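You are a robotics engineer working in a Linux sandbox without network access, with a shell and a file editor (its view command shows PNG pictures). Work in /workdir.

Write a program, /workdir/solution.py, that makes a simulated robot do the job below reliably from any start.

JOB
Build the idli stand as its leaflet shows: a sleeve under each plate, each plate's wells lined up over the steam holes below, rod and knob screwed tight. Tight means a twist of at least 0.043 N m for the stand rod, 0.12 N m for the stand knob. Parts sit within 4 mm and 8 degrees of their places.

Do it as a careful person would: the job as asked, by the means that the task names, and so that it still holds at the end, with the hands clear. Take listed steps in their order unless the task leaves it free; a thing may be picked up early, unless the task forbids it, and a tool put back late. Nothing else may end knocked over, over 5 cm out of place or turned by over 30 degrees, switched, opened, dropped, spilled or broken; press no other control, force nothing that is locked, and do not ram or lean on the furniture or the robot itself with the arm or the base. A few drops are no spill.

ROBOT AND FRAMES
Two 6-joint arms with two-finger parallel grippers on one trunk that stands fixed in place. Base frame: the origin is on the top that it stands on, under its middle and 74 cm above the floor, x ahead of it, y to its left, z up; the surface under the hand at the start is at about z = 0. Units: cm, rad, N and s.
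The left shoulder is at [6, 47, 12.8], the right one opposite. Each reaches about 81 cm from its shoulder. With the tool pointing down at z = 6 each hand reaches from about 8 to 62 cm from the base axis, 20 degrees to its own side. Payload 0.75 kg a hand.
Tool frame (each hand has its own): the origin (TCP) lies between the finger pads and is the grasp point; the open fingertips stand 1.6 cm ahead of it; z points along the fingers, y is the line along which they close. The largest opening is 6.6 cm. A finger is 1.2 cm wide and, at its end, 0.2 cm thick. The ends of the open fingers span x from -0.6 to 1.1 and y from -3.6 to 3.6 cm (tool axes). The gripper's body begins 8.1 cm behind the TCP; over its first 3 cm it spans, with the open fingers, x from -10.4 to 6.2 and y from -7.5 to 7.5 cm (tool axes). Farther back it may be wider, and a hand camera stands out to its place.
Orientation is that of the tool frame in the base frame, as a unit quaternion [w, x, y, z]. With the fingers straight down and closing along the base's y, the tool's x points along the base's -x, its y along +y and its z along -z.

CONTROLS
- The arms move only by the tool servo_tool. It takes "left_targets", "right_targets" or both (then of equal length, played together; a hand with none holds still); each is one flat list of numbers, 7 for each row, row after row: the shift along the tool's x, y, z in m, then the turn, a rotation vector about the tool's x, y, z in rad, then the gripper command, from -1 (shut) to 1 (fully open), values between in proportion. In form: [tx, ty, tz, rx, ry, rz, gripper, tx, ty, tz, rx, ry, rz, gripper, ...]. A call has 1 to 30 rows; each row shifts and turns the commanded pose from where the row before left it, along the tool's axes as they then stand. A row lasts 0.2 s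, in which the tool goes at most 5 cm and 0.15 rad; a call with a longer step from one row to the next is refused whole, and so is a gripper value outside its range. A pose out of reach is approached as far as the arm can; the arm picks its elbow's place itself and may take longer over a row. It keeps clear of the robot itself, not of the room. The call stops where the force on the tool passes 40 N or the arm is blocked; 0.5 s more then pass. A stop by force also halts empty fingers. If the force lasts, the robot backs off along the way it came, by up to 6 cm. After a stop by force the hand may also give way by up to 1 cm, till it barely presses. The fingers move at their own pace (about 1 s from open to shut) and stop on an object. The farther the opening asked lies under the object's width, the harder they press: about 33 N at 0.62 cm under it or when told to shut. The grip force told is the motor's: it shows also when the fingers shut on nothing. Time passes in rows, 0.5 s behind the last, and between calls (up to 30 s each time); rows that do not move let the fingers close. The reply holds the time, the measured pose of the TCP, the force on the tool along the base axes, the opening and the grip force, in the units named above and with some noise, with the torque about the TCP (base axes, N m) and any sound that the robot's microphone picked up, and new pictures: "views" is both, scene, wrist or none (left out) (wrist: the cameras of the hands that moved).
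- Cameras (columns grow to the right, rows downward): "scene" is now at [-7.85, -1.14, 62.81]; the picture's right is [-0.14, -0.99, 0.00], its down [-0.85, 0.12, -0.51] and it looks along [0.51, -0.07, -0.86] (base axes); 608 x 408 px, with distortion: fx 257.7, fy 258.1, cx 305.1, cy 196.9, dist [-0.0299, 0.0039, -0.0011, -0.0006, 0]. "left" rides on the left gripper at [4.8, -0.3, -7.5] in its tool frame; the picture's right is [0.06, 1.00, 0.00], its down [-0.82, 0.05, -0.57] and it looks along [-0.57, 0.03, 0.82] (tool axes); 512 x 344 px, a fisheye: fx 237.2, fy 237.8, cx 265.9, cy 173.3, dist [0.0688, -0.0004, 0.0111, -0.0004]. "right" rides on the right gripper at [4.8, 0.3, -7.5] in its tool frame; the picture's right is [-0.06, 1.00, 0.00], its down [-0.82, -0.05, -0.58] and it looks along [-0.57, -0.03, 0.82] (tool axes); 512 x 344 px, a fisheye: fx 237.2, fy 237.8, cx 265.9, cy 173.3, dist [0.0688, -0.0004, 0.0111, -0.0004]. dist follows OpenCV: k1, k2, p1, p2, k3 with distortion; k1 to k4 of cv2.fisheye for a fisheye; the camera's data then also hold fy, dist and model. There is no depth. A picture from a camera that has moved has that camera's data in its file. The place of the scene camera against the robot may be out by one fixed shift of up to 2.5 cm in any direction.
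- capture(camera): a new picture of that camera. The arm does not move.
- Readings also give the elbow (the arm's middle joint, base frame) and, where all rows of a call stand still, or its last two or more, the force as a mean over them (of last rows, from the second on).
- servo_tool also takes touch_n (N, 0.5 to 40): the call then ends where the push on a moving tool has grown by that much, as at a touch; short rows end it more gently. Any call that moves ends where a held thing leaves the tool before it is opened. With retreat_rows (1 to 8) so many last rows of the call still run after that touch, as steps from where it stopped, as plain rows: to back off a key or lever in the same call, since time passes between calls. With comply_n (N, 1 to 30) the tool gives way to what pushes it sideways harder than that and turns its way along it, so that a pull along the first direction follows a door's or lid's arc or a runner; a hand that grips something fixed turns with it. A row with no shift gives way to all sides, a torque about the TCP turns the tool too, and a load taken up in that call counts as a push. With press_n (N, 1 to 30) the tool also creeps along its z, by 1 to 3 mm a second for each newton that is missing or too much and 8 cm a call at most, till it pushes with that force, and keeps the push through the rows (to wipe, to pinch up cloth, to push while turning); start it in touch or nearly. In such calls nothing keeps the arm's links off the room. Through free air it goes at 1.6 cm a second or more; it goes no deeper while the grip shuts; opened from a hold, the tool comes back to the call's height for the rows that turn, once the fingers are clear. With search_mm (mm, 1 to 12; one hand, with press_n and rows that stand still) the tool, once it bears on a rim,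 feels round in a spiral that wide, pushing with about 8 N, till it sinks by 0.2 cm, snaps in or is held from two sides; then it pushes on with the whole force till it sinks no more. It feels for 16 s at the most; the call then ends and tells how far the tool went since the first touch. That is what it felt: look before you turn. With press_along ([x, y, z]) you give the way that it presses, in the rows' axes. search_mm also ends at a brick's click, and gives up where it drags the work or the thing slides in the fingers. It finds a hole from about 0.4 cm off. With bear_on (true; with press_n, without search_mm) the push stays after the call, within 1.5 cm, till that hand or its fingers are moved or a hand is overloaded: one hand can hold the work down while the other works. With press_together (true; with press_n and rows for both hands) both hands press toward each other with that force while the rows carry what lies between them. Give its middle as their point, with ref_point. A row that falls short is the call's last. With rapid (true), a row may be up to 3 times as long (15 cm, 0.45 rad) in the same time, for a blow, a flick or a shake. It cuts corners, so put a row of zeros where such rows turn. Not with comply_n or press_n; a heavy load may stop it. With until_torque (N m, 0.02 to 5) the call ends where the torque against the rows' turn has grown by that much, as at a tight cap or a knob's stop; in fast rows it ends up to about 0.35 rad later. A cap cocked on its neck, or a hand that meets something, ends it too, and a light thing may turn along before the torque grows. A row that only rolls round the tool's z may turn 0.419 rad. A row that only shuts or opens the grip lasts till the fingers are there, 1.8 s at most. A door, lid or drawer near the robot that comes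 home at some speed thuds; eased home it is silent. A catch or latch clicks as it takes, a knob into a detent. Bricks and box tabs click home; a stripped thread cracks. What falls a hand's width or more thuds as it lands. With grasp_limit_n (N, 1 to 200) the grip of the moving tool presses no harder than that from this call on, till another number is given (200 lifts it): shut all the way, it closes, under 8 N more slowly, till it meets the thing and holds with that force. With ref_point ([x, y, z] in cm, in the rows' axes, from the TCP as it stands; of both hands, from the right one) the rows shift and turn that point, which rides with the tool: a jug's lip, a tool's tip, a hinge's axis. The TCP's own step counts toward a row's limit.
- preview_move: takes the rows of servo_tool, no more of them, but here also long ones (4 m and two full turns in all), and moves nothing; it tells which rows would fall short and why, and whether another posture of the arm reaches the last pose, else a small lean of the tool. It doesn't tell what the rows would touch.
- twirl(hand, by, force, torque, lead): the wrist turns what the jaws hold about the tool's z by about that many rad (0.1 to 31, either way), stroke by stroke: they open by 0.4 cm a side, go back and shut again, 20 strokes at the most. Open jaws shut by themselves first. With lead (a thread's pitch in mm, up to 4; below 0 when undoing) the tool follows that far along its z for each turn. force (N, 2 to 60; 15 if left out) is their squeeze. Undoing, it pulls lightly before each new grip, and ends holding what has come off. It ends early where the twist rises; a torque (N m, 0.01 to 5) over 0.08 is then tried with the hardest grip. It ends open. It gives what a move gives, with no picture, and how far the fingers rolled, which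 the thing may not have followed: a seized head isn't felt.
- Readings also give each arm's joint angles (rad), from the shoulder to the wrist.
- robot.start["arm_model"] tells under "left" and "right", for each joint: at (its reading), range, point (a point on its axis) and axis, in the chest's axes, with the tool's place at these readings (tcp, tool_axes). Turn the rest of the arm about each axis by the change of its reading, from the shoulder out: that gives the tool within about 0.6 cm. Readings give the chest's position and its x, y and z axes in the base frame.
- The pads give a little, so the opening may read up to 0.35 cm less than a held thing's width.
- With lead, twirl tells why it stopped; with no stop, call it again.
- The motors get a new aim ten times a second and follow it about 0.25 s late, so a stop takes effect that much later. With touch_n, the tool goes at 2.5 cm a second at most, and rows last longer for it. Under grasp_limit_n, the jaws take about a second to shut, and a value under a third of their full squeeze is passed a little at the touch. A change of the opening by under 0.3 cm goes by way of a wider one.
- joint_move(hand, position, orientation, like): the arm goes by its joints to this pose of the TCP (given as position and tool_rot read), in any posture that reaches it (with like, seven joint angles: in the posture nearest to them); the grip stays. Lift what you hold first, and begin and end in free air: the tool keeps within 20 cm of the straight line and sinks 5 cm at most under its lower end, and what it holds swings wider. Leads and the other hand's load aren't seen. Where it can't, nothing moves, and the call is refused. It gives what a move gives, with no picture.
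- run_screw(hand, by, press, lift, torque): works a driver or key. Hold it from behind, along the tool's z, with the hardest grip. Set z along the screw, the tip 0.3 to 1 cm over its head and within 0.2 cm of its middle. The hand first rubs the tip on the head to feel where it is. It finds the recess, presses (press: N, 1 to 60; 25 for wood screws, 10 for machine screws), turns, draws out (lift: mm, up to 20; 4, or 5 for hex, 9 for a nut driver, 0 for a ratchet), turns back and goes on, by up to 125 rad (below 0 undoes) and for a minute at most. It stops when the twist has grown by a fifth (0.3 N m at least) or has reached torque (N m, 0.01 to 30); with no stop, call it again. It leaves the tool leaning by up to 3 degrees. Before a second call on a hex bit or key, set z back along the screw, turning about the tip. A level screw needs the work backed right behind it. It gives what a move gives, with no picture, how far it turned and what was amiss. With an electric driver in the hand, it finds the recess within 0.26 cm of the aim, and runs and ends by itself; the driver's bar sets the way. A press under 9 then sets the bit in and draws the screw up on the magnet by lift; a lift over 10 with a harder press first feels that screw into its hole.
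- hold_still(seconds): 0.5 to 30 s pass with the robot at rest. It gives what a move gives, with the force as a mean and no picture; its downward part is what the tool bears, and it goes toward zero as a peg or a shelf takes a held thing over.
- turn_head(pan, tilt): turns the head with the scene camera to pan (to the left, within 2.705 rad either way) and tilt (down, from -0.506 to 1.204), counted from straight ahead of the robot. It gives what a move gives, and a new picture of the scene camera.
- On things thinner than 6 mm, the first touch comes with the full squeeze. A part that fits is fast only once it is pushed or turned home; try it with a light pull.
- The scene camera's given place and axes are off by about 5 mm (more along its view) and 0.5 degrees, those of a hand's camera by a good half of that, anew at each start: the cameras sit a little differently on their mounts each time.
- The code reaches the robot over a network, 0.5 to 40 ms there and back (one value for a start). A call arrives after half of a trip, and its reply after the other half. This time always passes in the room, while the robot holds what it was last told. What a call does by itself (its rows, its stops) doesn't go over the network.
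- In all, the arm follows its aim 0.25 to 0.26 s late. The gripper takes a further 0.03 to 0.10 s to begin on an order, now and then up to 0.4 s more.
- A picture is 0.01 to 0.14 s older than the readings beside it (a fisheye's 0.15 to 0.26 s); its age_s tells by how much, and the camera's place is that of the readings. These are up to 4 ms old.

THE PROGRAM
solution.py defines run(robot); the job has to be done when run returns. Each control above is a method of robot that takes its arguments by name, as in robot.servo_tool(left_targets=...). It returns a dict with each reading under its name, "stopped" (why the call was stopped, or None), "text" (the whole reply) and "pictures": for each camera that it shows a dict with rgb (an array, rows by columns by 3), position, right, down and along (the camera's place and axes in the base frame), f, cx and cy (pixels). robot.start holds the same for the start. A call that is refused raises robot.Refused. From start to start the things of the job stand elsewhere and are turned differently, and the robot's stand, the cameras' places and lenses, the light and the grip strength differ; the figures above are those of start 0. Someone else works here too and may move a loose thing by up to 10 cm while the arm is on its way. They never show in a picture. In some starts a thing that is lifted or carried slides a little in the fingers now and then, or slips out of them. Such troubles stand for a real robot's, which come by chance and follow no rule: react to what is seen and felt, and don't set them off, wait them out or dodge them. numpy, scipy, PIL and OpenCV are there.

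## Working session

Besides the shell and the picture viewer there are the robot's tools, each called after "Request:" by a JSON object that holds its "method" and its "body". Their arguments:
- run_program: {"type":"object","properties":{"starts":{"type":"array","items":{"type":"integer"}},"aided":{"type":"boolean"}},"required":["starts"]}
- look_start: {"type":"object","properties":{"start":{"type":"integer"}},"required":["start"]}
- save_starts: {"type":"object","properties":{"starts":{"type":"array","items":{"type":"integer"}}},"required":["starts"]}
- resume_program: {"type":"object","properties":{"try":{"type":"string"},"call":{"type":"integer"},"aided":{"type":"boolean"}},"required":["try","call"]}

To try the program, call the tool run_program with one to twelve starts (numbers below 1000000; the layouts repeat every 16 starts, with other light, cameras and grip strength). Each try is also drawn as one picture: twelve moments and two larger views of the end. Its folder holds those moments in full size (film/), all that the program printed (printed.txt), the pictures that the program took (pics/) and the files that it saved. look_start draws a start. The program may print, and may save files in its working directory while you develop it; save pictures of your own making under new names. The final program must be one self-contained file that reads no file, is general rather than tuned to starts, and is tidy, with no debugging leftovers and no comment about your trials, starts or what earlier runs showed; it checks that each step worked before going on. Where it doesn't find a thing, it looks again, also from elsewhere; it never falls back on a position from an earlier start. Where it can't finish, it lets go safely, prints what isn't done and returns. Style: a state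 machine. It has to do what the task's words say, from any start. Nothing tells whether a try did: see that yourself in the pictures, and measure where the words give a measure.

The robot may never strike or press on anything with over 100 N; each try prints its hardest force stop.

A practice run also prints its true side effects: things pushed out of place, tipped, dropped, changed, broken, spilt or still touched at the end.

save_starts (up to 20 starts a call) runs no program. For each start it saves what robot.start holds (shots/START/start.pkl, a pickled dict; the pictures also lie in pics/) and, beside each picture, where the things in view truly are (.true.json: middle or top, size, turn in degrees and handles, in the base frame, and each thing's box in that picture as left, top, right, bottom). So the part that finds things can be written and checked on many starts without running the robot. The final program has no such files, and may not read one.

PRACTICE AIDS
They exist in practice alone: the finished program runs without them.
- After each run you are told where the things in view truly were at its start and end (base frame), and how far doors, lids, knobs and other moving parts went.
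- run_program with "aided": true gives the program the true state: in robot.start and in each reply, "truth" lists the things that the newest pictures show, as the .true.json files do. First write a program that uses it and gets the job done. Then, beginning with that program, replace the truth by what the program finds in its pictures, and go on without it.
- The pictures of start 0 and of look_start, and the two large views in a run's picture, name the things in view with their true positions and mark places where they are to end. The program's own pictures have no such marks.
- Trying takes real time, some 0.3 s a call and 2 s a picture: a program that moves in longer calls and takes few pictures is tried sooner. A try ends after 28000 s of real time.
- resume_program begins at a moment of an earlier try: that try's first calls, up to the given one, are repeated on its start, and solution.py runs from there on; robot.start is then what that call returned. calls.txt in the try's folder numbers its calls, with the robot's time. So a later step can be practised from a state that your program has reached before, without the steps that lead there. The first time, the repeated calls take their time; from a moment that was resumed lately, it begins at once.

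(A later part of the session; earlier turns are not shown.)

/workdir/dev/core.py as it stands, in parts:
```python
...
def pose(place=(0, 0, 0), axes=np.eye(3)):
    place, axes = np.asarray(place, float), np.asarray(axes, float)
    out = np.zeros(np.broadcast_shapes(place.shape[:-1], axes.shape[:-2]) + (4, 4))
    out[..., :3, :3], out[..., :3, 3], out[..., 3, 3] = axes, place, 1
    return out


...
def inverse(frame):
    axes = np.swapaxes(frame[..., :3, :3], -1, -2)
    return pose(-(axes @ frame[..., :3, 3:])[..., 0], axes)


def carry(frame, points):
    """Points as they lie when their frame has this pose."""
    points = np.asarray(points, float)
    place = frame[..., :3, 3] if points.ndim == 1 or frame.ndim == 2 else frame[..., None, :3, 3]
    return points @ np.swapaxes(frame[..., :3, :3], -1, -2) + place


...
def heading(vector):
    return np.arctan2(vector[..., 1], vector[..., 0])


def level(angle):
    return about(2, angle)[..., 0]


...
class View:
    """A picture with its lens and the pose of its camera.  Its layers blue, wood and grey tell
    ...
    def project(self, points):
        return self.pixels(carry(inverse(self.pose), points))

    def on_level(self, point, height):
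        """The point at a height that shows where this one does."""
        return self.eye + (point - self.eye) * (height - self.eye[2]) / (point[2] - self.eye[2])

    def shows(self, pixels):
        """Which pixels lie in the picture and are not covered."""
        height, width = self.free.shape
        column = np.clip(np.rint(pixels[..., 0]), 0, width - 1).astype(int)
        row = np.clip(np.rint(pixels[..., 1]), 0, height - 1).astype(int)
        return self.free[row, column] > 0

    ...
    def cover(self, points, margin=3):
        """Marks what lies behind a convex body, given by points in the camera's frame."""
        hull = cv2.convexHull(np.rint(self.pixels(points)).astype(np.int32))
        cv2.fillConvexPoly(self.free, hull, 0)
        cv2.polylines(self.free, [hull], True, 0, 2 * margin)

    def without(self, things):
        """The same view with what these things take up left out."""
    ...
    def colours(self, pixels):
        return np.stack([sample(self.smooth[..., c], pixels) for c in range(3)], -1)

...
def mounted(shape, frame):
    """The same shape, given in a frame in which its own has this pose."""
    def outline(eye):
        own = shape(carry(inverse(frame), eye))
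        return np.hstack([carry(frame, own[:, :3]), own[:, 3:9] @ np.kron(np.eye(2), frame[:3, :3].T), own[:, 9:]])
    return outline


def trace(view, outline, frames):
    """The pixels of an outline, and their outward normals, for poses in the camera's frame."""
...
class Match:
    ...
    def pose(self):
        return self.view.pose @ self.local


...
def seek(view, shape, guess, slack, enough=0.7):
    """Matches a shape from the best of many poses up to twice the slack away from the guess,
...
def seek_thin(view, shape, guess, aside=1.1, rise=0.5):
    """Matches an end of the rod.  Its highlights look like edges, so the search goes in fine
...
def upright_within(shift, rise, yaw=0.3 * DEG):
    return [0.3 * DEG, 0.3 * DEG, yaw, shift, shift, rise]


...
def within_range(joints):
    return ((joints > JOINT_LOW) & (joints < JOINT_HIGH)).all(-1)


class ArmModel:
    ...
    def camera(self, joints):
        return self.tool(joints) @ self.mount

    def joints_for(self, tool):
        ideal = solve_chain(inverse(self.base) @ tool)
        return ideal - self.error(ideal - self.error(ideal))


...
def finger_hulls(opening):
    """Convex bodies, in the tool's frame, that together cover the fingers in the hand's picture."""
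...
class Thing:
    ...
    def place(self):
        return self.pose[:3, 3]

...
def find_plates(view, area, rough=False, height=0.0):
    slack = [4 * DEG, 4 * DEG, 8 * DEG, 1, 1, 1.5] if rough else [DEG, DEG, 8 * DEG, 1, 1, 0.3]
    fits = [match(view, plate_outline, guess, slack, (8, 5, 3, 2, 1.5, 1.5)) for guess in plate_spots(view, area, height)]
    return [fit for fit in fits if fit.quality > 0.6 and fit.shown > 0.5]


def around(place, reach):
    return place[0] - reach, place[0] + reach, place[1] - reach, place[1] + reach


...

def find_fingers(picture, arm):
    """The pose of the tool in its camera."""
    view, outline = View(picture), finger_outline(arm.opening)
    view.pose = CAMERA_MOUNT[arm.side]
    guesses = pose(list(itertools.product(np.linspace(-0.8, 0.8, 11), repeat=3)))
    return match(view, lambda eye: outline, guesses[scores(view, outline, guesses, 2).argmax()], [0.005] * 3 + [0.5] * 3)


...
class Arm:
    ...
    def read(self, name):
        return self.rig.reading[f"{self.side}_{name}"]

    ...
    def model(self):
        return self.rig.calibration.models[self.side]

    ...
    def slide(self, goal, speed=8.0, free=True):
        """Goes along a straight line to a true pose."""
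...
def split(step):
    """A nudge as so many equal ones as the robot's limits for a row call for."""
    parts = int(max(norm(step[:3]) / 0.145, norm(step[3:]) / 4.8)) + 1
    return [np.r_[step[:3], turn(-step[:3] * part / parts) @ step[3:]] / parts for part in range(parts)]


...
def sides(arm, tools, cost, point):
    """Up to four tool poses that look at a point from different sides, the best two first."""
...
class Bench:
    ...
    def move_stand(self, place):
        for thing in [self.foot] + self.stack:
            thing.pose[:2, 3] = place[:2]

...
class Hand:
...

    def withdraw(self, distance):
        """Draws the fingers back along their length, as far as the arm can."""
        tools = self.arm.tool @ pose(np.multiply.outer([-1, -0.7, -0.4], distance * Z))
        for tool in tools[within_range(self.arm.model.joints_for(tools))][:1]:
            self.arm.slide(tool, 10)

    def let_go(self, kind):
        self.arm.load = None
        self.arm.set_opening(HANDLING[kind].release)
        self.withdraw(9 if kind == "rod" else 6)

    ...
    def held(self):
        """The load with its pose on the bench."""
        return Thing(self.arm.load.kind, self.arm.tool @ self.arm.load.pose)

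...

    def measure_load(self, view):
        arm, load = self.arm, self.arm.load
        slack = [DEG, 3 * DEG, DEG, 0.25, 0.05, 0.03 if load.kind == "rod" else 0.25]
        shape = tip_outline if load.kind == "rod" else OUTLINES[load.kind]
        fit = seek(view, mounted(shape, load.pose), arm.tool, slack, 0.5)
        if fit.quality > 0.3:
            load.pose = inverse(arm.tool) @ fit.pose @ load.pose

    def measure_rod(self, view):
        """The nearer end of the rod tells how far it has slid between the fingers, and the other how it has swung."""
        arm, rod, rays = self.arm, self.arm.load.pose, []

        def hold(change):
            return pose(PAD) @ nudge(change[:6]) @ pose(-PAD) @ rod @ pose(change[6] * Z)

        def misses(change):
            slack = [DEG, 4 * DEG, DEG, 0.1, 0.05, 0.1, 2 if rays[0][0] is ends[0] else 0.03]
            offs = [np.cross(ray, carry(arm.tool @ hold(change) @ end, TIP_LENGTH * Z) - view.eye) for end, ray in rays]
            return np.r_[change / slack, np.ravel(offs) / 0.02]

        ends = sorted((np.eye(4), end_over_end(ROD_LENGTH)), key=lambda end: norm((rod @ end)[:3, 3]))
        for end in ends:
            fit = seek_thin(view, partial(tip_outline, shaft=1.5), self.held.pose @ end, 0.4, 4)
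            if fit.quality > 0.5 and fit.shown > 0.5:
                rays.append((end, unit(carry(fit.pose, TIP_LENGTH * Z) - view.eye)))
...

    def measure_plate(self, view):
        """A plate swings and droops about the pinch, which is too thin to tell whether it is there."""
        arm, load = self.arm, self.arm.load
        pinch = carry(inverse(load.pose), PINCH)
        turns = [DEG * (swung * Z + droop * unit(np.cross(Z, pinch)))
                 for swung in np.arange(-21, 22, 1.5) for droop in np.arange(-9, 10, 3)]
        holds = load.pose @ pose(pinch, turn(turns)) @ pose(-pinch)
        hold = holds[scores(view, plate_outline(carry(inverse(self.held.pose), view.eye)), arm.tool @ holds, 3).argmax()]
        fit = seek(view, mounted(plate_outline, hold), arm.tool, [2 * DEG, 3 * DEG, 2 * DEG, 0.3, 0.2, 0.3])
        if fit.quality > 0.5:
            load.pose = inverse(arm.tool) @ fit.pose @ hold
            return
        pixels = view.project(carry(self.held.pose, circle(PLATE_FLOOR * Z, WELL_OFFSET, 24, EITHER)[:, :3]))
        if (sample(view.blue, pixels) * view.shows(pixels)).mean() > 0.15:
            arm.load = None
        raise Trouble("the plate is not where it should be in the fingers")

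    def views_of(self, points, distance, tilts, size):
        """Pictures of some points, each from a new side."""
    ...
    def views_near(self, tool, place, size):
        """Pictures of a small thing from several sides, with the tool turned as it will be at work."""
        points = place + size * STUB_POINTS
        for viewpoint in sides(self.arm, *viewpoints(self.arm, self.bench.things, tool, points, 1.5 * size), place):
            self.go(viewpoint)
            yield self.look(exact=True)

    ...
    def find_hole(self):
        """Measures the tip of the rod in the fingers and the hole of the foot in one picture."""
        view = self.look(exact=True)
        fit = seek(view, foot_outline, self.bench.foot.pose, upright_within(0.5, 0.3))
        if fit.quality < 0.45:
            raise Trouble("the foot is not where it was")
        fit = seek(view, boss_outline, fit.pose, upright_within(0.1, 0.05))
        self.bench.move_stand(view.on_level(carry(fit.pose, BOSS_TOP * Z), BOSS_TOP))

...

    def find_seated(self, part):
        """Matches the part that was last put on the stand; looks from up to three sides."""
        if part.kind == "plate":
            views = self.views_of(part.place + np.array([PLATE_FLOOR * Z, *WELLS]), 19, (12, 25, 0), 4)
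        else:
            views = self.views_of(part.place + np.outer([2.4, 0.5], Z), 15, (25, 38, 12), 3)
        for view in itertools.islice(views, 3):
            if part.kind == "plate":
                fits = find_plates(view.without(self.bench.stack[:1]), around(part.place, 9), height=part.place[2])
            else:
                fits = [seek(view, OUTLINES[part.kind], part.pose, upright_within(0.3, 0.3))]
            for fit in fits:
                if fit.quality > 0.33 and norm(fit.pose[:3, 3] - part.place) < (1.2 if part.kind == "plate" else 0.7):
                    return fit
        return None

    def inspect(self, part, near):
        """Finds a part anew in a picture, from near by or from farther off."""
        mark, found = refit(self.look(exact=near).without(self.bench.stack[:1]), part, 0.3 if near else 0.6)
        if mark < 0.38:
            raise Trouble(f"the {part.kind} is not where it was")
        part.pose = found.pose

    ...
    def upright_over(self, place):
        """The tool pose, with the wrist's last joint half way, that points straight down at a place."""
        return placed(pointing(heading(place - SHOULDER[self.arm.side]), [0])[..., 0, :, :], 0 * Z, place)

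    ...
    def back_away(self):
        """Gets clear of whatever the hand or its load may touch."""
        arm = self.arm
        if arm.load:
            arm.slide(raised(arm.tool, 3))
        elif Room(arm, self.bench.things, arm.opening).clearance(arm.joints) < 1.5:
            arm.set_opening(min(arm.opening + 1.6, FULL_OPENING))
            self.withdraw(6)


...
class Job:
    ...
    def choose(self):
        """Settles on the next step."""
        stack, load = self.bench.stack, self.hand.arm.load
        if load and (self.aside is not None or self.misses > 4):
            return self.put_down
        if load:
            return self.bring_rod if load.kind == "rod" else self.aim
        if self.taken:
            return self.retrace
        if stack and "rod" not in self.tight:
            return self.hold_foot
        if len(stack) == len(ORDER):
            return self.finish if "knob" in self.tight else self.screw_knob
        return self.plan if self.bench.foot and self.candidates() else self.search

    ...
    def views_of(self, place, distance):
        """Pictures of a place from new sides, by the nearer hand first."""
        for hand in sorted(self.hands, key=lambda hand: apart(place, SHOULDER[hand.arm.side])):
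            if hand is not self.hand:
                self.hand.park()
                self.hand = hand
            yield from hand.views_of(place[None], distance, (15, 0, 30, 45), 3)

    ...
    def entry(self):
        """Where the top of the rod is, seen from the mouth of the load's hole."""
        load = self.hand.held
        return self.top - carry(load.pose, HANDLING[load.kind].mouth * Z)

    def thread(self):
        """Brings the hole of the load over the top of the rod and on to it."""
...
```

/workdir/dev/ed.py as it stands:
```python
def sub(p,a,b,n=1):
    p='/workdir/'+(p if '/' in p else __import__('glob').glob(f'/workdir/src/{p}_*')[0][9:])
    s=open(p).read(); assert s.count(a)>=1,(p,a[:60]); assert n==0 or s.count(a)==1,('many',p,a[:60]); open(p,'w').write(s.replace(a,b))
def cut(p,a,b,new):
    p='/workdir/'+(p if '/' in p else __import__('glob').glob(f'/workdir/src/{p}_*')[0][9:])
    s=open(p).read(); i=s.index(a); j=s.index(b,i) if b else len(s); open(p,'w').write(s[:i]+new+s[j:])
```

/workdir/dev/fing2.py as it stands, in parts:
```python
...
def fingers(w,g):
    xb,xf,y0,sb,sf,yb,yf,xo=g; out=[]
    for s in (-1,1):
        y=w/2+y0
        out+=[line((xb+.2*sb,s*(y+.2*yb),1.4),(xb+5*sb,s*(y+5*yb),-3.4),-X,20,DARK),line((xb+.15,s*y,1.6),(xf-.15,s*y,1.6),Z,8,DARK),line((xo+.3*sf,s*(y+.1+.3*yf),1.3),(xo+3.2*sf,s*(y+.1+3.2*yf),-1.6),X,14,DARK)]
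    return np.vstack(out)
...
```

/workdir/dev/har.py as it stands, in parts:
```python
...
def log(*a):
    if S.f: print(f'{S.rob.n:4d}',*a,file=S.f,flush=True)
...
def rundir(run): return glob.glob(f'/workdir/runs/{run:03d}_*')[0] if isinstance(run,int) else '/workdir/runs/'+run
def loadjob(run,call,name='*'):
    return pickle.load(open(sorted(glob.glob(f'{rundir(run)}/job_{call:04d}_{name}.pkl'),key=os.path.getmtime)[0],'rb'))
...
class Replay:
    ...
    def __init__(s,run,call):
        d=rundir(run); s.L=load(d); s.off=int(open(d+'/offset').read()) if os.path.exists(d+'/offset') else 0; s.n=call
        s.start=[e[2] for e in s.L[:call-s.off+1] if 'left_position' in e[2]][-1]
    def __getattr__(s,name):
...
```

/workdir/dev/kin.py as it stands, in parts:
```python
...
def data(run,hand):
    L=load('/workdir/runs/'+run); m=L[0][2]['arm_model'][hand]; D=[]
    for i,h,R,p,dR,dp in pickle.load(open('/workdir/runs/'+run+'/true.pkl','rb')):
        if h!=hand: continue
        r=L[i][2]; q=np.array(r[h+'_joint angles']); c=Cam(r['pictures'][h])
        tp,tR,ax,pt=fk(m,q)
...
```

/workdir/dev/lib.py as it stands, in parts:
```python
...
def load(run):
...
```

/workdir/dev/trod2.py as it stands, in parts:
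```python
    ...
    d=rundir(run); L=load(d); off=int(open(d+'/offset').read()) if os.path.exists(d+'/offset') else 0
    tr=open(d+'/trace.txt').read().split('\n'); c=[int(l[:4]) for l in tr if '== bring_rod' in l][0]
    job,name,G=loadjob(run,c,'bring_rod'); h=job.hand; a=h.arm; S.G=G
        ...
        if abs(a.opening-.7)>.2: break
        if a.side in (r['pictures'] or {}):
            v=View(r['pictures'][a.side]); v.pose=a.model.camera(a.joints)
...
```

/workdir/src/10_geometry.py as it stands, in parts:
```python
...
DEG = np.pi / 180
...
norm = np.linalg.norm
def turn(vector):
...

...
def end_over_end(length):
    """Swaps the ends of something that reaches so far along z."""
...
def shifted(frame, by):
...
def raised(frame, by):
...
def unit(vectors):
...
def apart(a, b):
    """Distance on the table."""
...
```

View /workdir/pics/m.png

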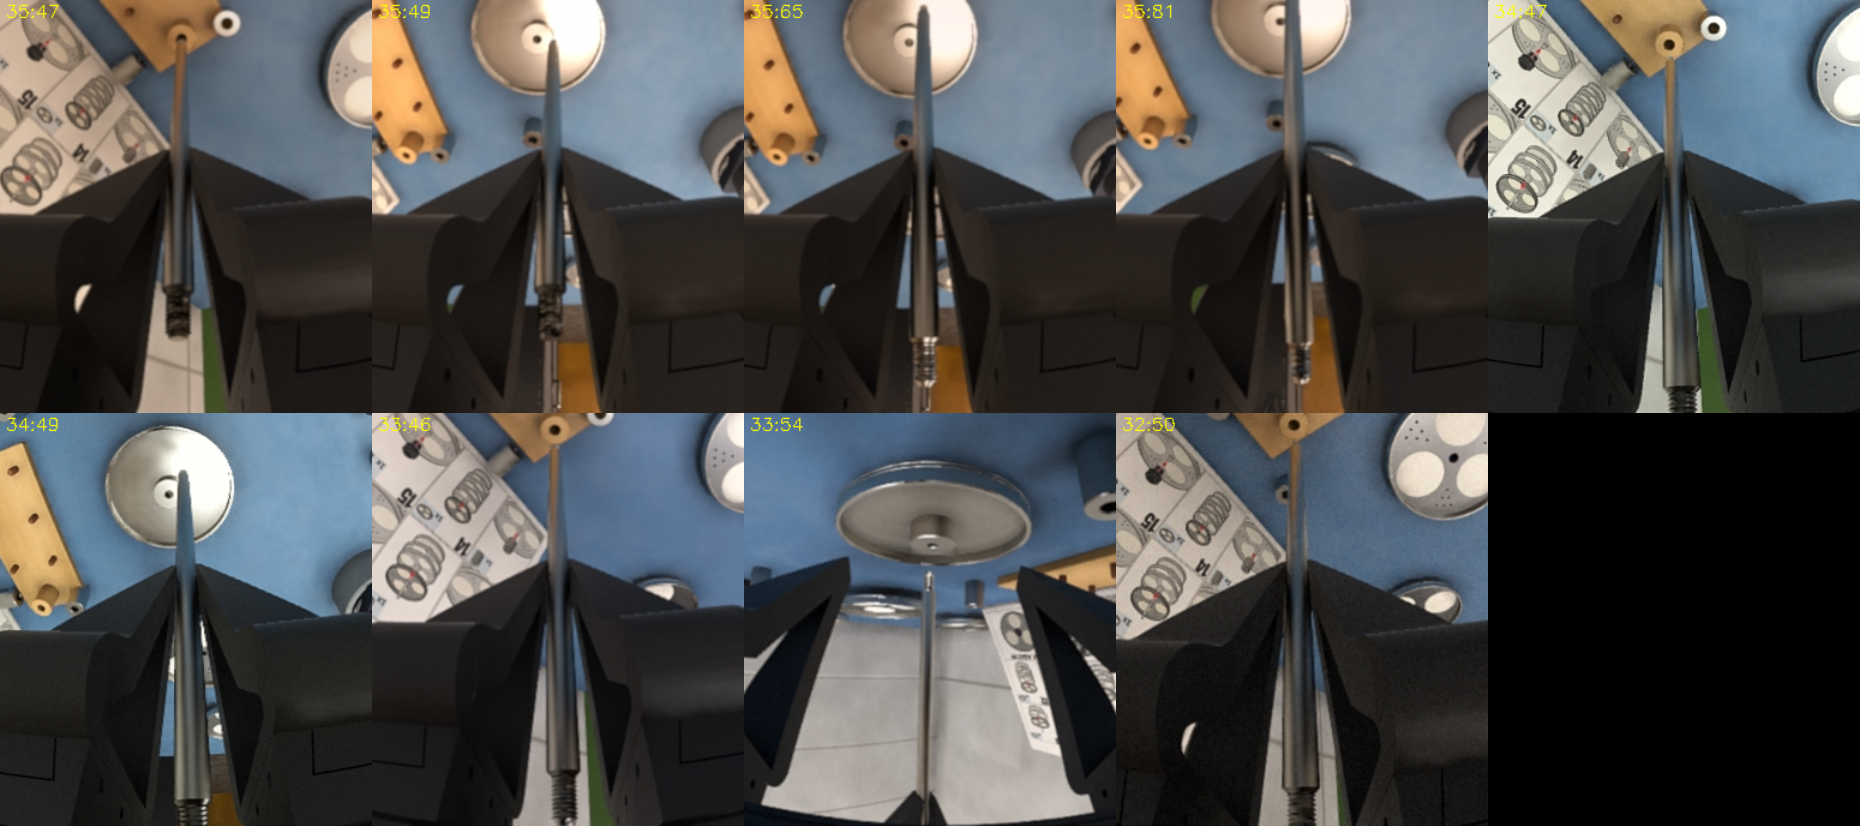

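```bash
cd /workdir && OMP_NUM_THREADS=1 python3 dev/trod2.py 27 31 32 33 34 35
```

```text
27 hold [ 4.93  0.07 14.71] tilt 18.0
   46 ['q0.48 s0.78', 'q0.80 s1.00'] tip [ 4.53  0.11 14.83] tilt 1.8 | true [46.0, 14.2, 18.6] err [ 0.05 -0.04 -0.19] yaw -91.0 tilt 1 0.9s
   48 ['q0.50 s0.76', 'q0.92 s1.00'] tip [ 4.58  0.08 14.82] tilt 0.1 | true [29.8, 6.9, 16.7] err [ 0.11 -0.07 -0.23] yaw -105.0 tilt 0 0.9s
31 hold [ 4.82  0.03 14.68] tilt 17.6
   47 ['q0.63 s0.73', 'q0.82 s1.00'] tip [ 4.33  0.07 14.38] tilt 2.4 | true [46.1, 14.4, 18.7] err [-0.   -0.01  0.11] yaw -91.0 tilt 2 1.0s
   49 ['q0.48 s0.68', 'q0.89 s1.00'] tip [ 4.35  0.08 14.37] tilt 0.1 | true [29.9, 6.9, 16.4] err [ 0.11 -0.03  0.05] yaw -120.0 tilt 0 0.9s
   53 ['q0.37 s0.73', 'q0.54 s1.00'] tip [ 4.87  0.03 14.21] tilt 3.0 | true [29.8, 6.8, 14.1] err [0.05 0.11 0.13] yaw -121.0 tilt 1 0.9s
   59 ['q0.58 s0.68', 'q0.73 s1.00'] tip [ 4.26  0.05 14.29] tilt 1.0 | true [29.9, 6.6, 16.6] err [ 0.12 -0.05  0.19] yaw -120.0 tilt 1 0.9s
   63 ['q0.57 s0.68', 'q0.62 s1.00'] tip [ 4.59 -0.03 14.19] tilt 2.3 | true [29.7, 6.9, 14.2] err [0.04 0.07 0.16] yaw -120.0 tilt 1 1.0s
   69 ['q0.61 s0.62', 'q0.92 s1.00'] tip [ 4.29  0.01 14.22] tilt 0.5 | true [29.7, 6.5, 16.9] err [ 0.09 -0.    0.24] yaw -120.0 tilt 1 0.9s
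   77 ['q0.56 s0.68', 'q0.59 s1.00'] tip [ 4.57 -0.04 14.19] tilt 2.2 | true [29.8, 7.0, 13.9] err [0.01 0.01 0.15] yaw -120.0 tilt 2 0.8s
   83 ['q0.56 s0.68', 'q0.92 s1.00'] tip [ 4.3   0.   14.26] tilt 0.7 | true [29.7, 6.4, 16.8] err [ 0.11 -0.01  0.21] yaw -121.0 tilt 1 0.9s
32 hold [ 4.73  0.02 14.33] tilt 17.6
   50 ['q0.70 s0.62', 'q0.38 s1.00'] tip [ 4.82 -0.06 14.32] tilt 0.4 | true [38.4, -5.2, 18.5] err [-0.32 -0.13  0.23] yaw -90.0 tilt 1 0.9s
   52 ['q0.52 s0.62', 'q0.65 s1.00'] tip [ 4.07 -0.14 14.52] tilt 1.3 | true [18.9, -13.6, 16.4] err [-0.09  0.02  0.12] yaw -61.0 tilt 1 0.9sTraceback (most recent call last):
  File "/workdir/dev/trod2.py", line 13, in <module>
    while abs(L[n-off][2][a.side+'_grip_width']-.7)<.2: n-=1
              ~~~~~~~~~~~^^^^^^^^^^^^^^^^^^^^^^
KeyError: 'right_grip_width'
```

View /workdir/pics/m.png

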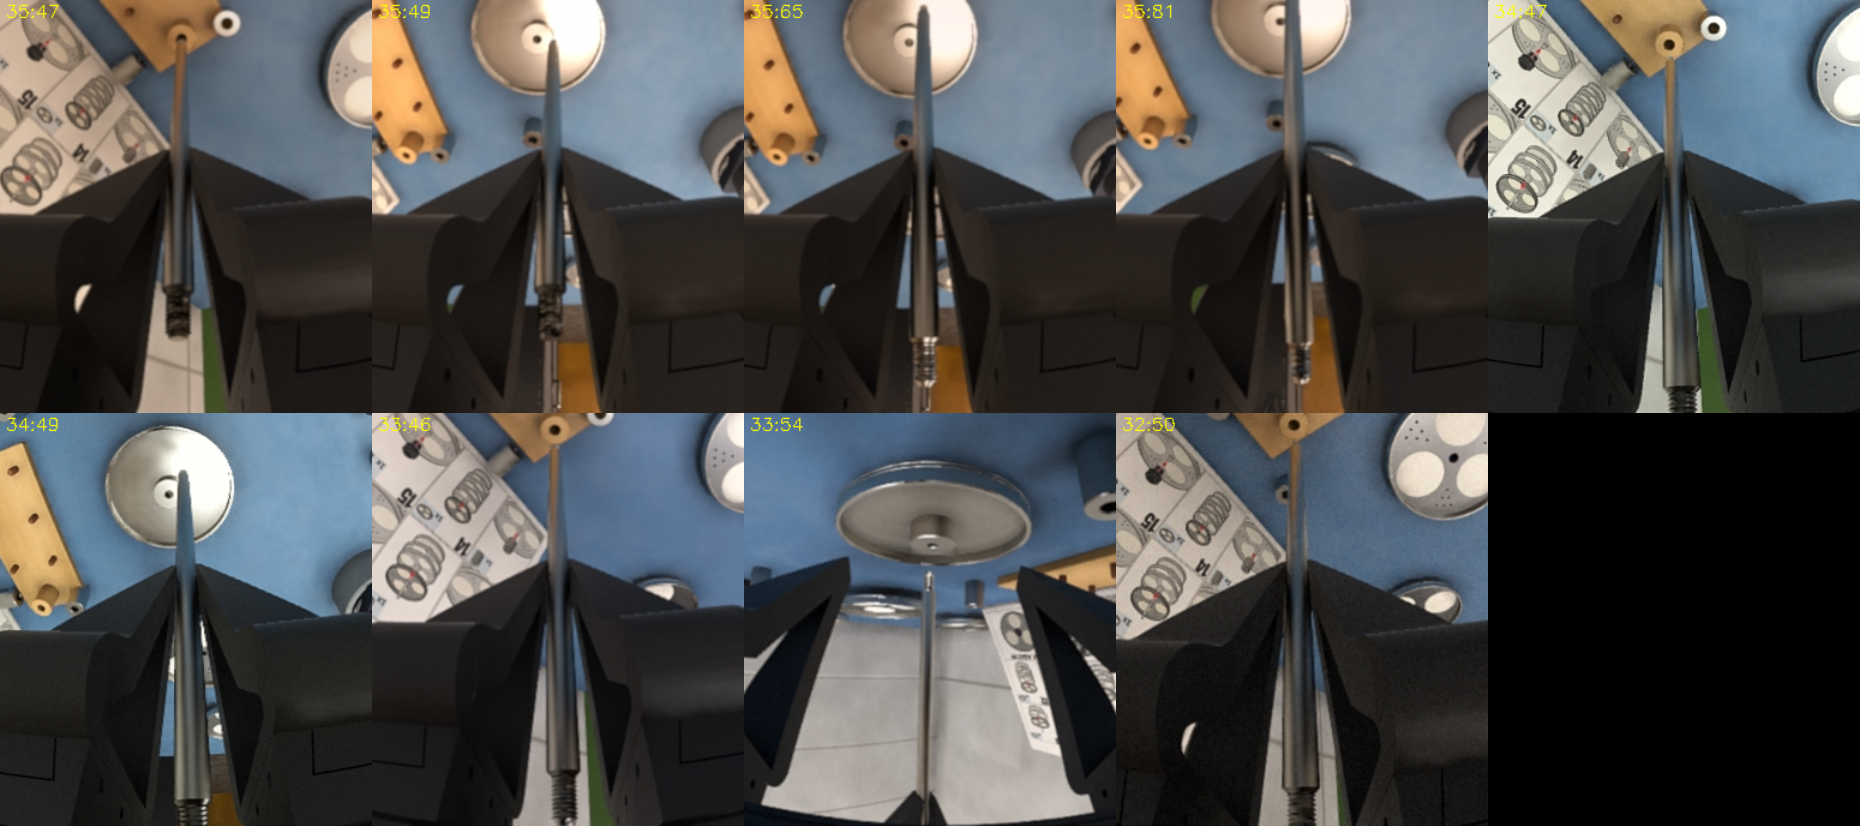

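```bash
cd /workdir && sed -i "s/while abs(L\[n-off\]\[2\]\[a.side+'_grip_width'\]-.7)<.2: n-=1/while abs(L[n-off][2].get(a.side+'_grip_width',.7)-.7)<.2: n-=1/; s/if a.side in (r\['pictures'\] or {})/if a.side in (r.get('pictures') or {})/" dev/trod2.py && OMP_NUM_THREADS=1 python3 dev/trod2.py 27 31 32 33 34 35 | tail -22
```

```text
32 hold [ 4.73  0.02 14.33] tilt 17.6
   50 ['q0.70 s0.62', 'q0.38 s1.00'] tip [ 4.82 -0.06 14.32] tilt 0.4 | true [38.4, -5.2, 18.5] err [-0.32 -0.13  0.23] yaw -90.0 tilt 1 1.1s
   52 ['q0.52 s0.62', 'q0.65 s1.00'] tip [ 4.07 -0.14 14.52] tilt 1.3 | true [18.9, -13.6, 16.4] err [-0.09  0.02  0.12] yaw -61.0 tilt 1 1.0s
33 hold [ 4.78  0.05 14.42] tilt 17.8
   46 ['q0.53 s0.73', 'q0.54 s1.00'] tip [ 4.4  -0.11 14.09] tilt 1.4  0.9s
   48 ['q0.55 s0.78', 'q0.92 s1.00'] tip [ 4.38 -0.08 14.19] tilt 0.8  0.9s
   61 ['q0.55 s0.59', 'q0.89 s1.00'] tip [ 4.8  -0.02 14.02] tilt 1.7  0.8s
   69 ['q0.28 s0.73', 'q0.59 s1.00'] tip [ 5.07  0.06 13.93] tilt 3.2  0.8s
   75 ['q0.59 s0.73', 'q0.70 s1.00'] tip [ 4.72 -0.04 13.94] tilt 1.5  0.8s
   94 ['q0.39 s0.76', 'q0.92 s1.00'] tip [ 5.3  -0.09 13.74] tilt 3.1  0.8s
   100 ['q0.56 s0.73', 'q0.60 s1.00'] tip [ 5.35  0.01 13.7 ] tilt 2.9  0.8s
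   106 ['q0.67 s0.73', 'q0.89 s1.00'] tip [ 5.2  -0.03 13.75] tilt 1.8  0.8s
   113 ['q0.42 s0.73', 'q0.73 s1.00'] tip [ 4.85 -0.05 13.88] tilt 0.4  0.7s
34 hold [ 3.16  0.07 14.03] tilt 12.1
   47 ['q0.81 s0.51', 'q0.59 s1.00'] tip [ 4.37 -0.14 13.63] tilt 4.9  1.0s
   49 ['q0.86 s0.57', 'q0.43 s1.00'] tip [ 4.36 -0.09 13.67] tilt 8.1  0.8s
   56 ['q0.33 s0.62', 'q0.54 s1.00'] tip [ 3.25  0.03 13.95] tilt 3.7  0.8s
35 hold [ 3.18 -0.03 14.13] tilt 12.1
   47 ['q0.49 s0.76', 'q0.63 s1.00'] tip [ 3.97  0.05 13.95] tilt 3.0 | true [38.7, -2.8, 16.1] err [-0.23 -0.27  2.32] yaw -87.0 tilt 1 1.0s
   49 ['q0.71 s0.65', 'q0.49 s1.00'] tip [ 4.97 -0.08 17.24] tilt 0.8 | true [21.7, -13.3, 14.4] err [-0.04 -0.5  -1.15] yaw -59.0 tilt 3 0.9s
   65 ['q0.60 s0.62', 'q0.32 s1.00'] tip [ 5.04 -0.09 17.49] tilt 1.1 | true [21.6, -14.3, 15.3] err [ 0.03  0.36 -2.47] yaw -64.0 tilt 9 0.7s
   81 ['q0.38 s0.59', 'q0.24 s1.00'] tip [ 5.04 -0.09 17.49] tilt 5.5 | true [21.8, -14.5, 15.4] err [-0.    1.34 -2.64] yaw -73.0 tilt 15 0.7s
```

View /workdir/pics/m.png

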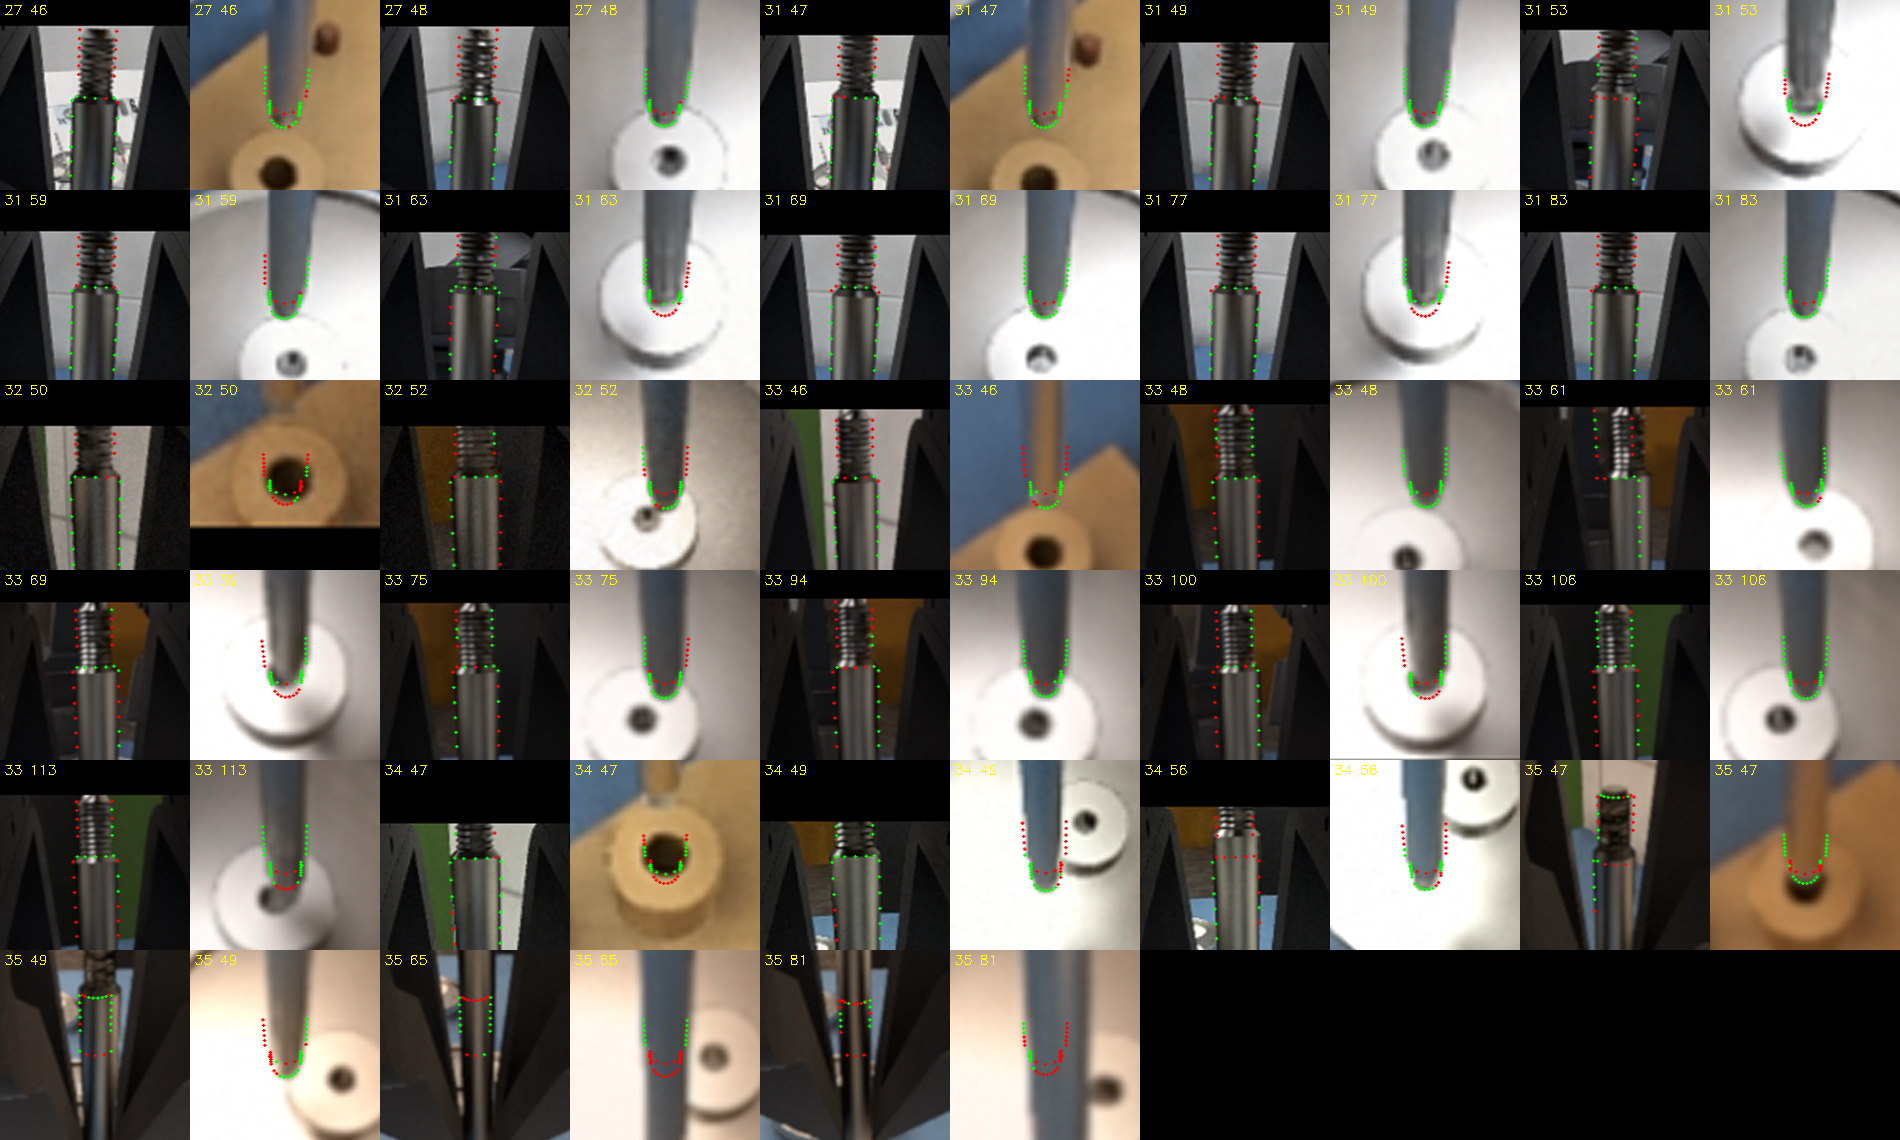

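```bash
cd /workdir && cat > /tmp/n3.py <<'F'
import sys; sys.path.insert(0,'/workdir/dev')
from har import *
rows=[]; data=[]
for run in (27,31,32,33,34,35):
    d=rundir(run); L=load(d); off=int(open(d+'/offset').read()) if os.path.exists(d+'/offset') else 0
    tr=open(d+'/trace.txt').read().split('\n'); c=[int(l[:4]) for l in tr if '== bring_rod' in l][0]
    job,name,G=loadjob(run,c,'bring_rod'); h=job.hand; a=h.arm; n=c
    while abs(L[n-off][2].get(a.side+'_grip_width',.7)-.7)<.2: n-=1
    job.rig.reading=L[n-off][2]; a.load.pose=inverse(a.tool)@job.part.pose; a.load.pose[1,3]=(a.load.pose[1,3]-carry(a.load.pose,13.5*Z)[1])
    for n in range(n+1,min(c+70,len(L)+off)):
        r=L[n-off][2]
        if 'left_position' in r: job.rig.reading=r
        if abs(a.opening-.7)>.2: break
        if a.side in (r.get('pictures') or {}):
            v=View(r['pictures'][a.side]); v.pose=a.model.camera(a.joints)
            for hull in finger_hulls(a.opening): v.cover(carry(inverse(a.model.mount),hull))
            rod=h.held.pose; eye=carry(inverse(rod),v.eye); s=np.arange(13,22,.02)
            P=.35*level(heading(eye)+np.linspace(-.7,.7,9))[:,None]+s[:,None]*Z; px=v.project(carry(rod,P))
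            I=np.log(v.colours(px).mean(-1)+20); sh=v.shows(px); e=(abs(np.gradient(I,axis=1))*sh).mean(0)
            im=np.zeros((44,len(s),3),np.uint8); im[:9]=v.colours(px)[...,::-1]*1.5*sh[...,None]
            for i,x in enumerate(e): im[44-min(int(x*400),34):,i]=200
            im=cv2.resize(im,None,fx=1.4,fy=1.4); cv2.putText(im,f'{run}:{n}',(2,26),0,.4,(0,255,255),1); rows.append(im); data.append((run,n,s,e,sh.mean(0)))
pickle.dump(data,open('/tmp/prof.pkl','wb'))
while len(rows)%2: rows.append(rows[0]*0)
k=len(rows)//2; cv2.imwrite('pics/m.png',np.hstack([np.vstack(rows[:k]),np.vstack(rows[k:])]))
F
OMP_NUM_THREADS=1 python3 /tmp/n3.py && echo ok
```

```text
ok
```

View /workdir/pics/m.png

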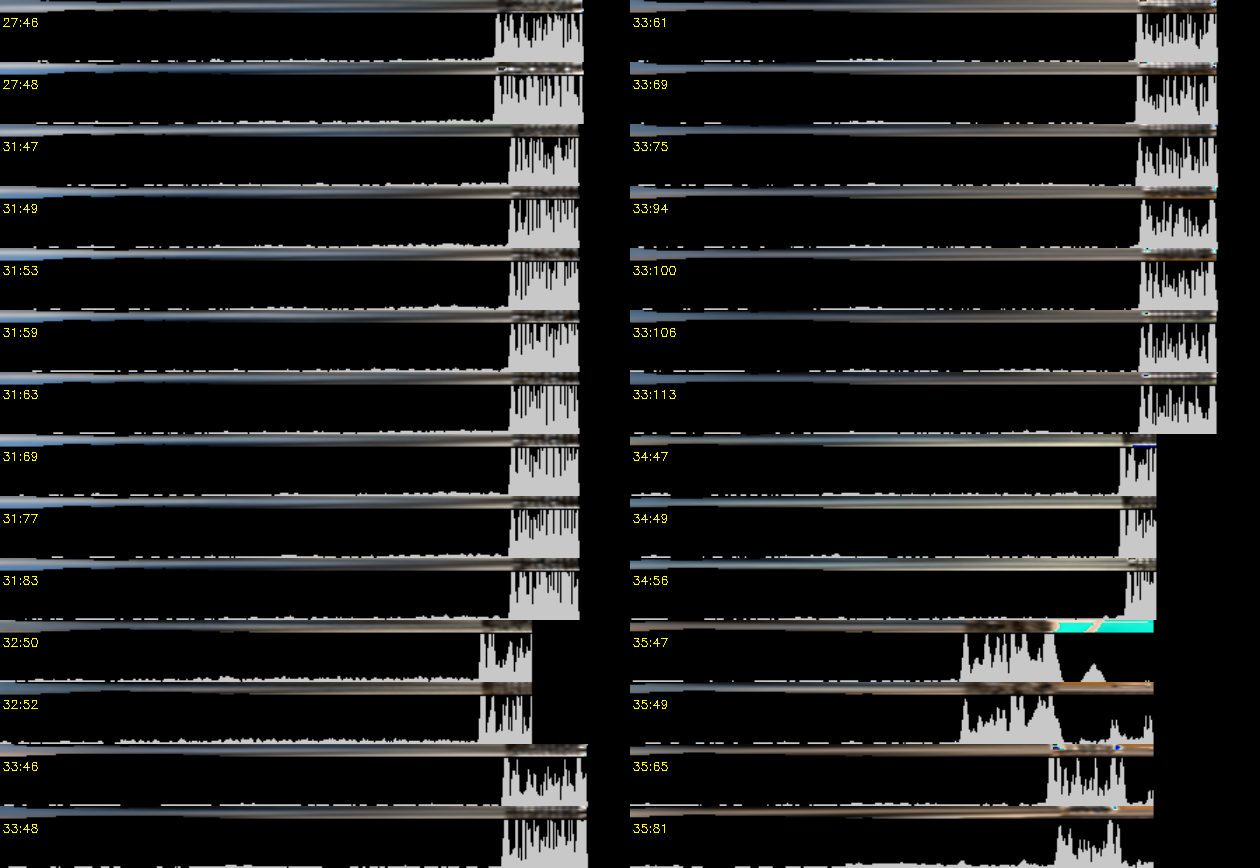

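```bash
cd /workdir
python3 - <<'F'
import sys; sys.path.insert(0,'/workdir/dev')
from ed import *
cut('75','    def withdraw(self, distance):','    def let_go','''    def draw(self, way):
        """Shifts the hand along a vector, as far as the arm can."""
        tools = shifted(self.arm.tool, np.outer([1, 0.7, 0.4], way))
        for tool in tools[within_range(self.arm.model.joints_for(tools))][:1]:
            self.arm.slide(tool, 10)

    def withdraw(self, distance):
        self.draw(-distance * self.arm.tool[:3, 2])

''')
cut('75','    def measure_load(self, view):','    def measure_plate','''    def measure_load(self, view):
        """Matches a small part where it was in the fingers, and lower down in case it has slid."""
        arm, load, rated = self.arm, self.arm.load, [(0.3, self.arm.load.pose)]
        for slid in (0, 0.6, 1.2, 1.8):
            hold = inverse(arm.tool) @ raised(self.held.pose, -slid)
            fit = seek(view, mounted(OUTLINES[load.kind], hold), arm.tool, [DEG, 3 * DEG, DEG, 0.25, 0.05, 0.25], 0.5)
            rated.append((fit.quality - 0.06 * (slid > 0), inverse(arm.tool) @ fit.pose @ hold))
        load.pose = max(rated, key=lambda entry: entry[0])[1]

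    def measure_rod(self, view):
        """The nearer thread tells how far the rod has slid between the fingers.  Its tip, which shows
        against the foot, tells how it has swung."""
        arm, load = self.arm, self.arm.load
        grip = carry(inverse(load.pose), PAD)[2]
        end = self.held.pose @ (end_over_end(ROD_LENGTH) if grip > ROD_LENGTH / 2 else np.eye(4))
        rod = shifted(self.held.pose, find_thread(view, end, min(grip, ROD_LENGTH - grip)) * end[:3, 2])
        fit = seek_thin(view, partial(tip_outline, shaft=1.5), rod, 0.4, 2.5)
        if fit.quality > 0.5 and apart(rod[:3, 3], self.bench.foot.place) < FOOT_RADIUS - 1.5:
            pad = carry(arm.tool, PAD)
            swing = np.cross(unit(rod[:3, 3] - pad), unit(view.on_level(fit.pose[:3, 3], rod[2, 3]) - pad))
            rod = pose(pad, turn(swing)) @ shifted(rod, -pad)
        load.pose = inverse(arm.tool) @ rod

''')
sub('75','''        self.bench.move_stand(view.on_level(carry(fit.pose, BOSS_TOP * Z), BOSS_TOP))''','''        self.bench.move_stand(view.on_level(carry(fit.pose, BOSS_TOP * Z), self.bench.foot.place[2] + BOSS_TOP))''')
sub('75','''            arm.slide(raised(arm.tool, 3))
        elif''','''            self.draw(3 * Z)
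        elif''')
cut('75','    def find_seated(self, part):','    def inspect','''    def find_seated(self, part):
        """Matches the part that was last put on the stand; looks from up to three sides."""
        top = carry(part.pose, ROD_LENGTH * Z)
        if part.kind == "rod":
            views = self.views_near(self.upright_over(top + 4 * Z), top, 1)
        elif part.kind == "plate":
            views = self.views_of(part.place + np.array([PLATE_FLOOR * Z, *WELLS]), 19, (12, 25, 0), 4)
        else:
            views = self.views_of(part.place + np.outer([2.4, 0.5], Z), 15, (25, 38, 12), 3)
        for view in itertools.islice(views, 3):
            if part.kind == "rod":
                fits = [seek_thin(view, mounted(stub_outline, pose(ROD_LENGTH * Z)), part.pose)]
            elif part.kind == "plate":
                fits = find_plates(view.without(self.bench.stack[:1]), around(part.place, 9), height=part.place[2])
            else:
                fits = [seek(view, OUTLINES[part.kind], part.pose, upright_within(0.3, 0.3))]
            for fit in fits:
                if fit.quality > 0.33 and norm(fit.pose[:3, 3] - part.place) < (0.7 if part.small else 1.5):
                    return fit
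        return None

''')
sub('45','''def find_fingers(picture, arm):''','''def find_thread(view, end, grip):
    """How much nearer to the grip than was thought the smooth shaft of the rod gives way to the
    stripes of a thread.  This end of the rod has the pose given, and the grip is so far from it."""
    heights = np.arange(grip - 0.5, -1, -0.02)
    face = 0.35 * level(heading(carry(inverse(end), view.eye)) + np.linspace(-0.7, 0.7, 9))
    pixels = view.project(carry(end, face[:, None] + heights[:, None] * Z))
    stripes = (abs(np.gradient(np.log(view.colours(pixels).mean(-1) + 20), axis=1)) * view.shows(pixels)).mean(0)
    return next(iter(heights[stripes > 0.03] - TIP_LENGTH + 0.1), 0.0)


def find_fingers(picture, arm):''')
F
grep -h "seek measure_load" runs/03[124]*/trace.txt | awk '{print $4}' | sort | uniq -c | awk '{printf "%s:%s ",$2,$1}'; sed -n 1,132p src/10_geometry.py | grep -A4 "^def " | grep -v '^--' | grep -E "^def " | tr '\n' ';'
```

```text
q0.49:1 q0.56:1 q0.64:1 q0.65:1 q0.66:2 q0.69:1 q0.71:3 q0.72:2 q0.76:1 q0.77:1 q0.78:2 q0.80:2 q0.81:1 q0.85:2 q0.86:2 q0.90:1 q0.92:1 q0.96:1 def turn(vector):;def turn_of(matrix):;def about(axis, angle):;def pose(place=(0, 0, 0), axes=np.eye(3)):;def standing(x, y, z=0.0, yaw=0.0):;def end_over_end(length):;def inverse(frame):;def carry(frame, points):;def shifted(frame, by):;def raised(frame, by):;def nudge(step):;def nudge_of(frame):;def unit(vectors):;def wrap(angle, period=2 * np.pi):;def heading(vector):;def level(angle):;def angle_between(a, b):;def swing(start, end):;def apart(a, b):;
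```

```bash
cd /workdir && sed -n '1,28p;118,132p' src/10_geometry.py; grep -n "swing(\|angle_between(" src/*.py
```

```text
"""Builds the idli stand: foot, rod, six times a sleeve and a plate, then the knob.

The readings of the arms are off by several degrees, so the program first fits a model of both
arms and all cameras to its pictures of the plates.  A state machine then takes the parts one by
one: it looks, grips, measures the part in the fingers against its place, fits it and checks it.
Lengths are in cm and angles in rad; a pose is a 4 x 4 matrix.
"""
import contextlib
import copy
import itertools
from collections import Counter
from dataclasses import dataclass
from functools import partial

import cv2
import numpy as np
from scipy.ndimage import map_coordinates
from scipy.optimize import least_squares
from scipy.sparse.csgraph import dijkstra
from scipy.spatial.distance import cdist
from scipy.spatial.transform import Rotation
from scipy.stats import qmc


class Trouble(Exception):
    """A step did not go as planned."""



def angle_between(a, b):
    return np.arctan2(norm(np.cross(a, b)), np.dot(a, b))


def swing(start, end):
    """The shortest rotation that takes one direction to another."""
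    return turn(unit(np.cross(start, end)) * angle_between(start, end))


def apart(a, b):
    """Distance on the table."""
    return float(np.hypot(a[0] - b[0], a[1] - b[1]))


src/10_geometry.py:119:def angle_between(a, b):
src/10_geometry.py:123:def swing(start, end):
src/10_geometry.py:125:    return turn(unit(np.cross(start, end)) * angle_between(start, end))
```

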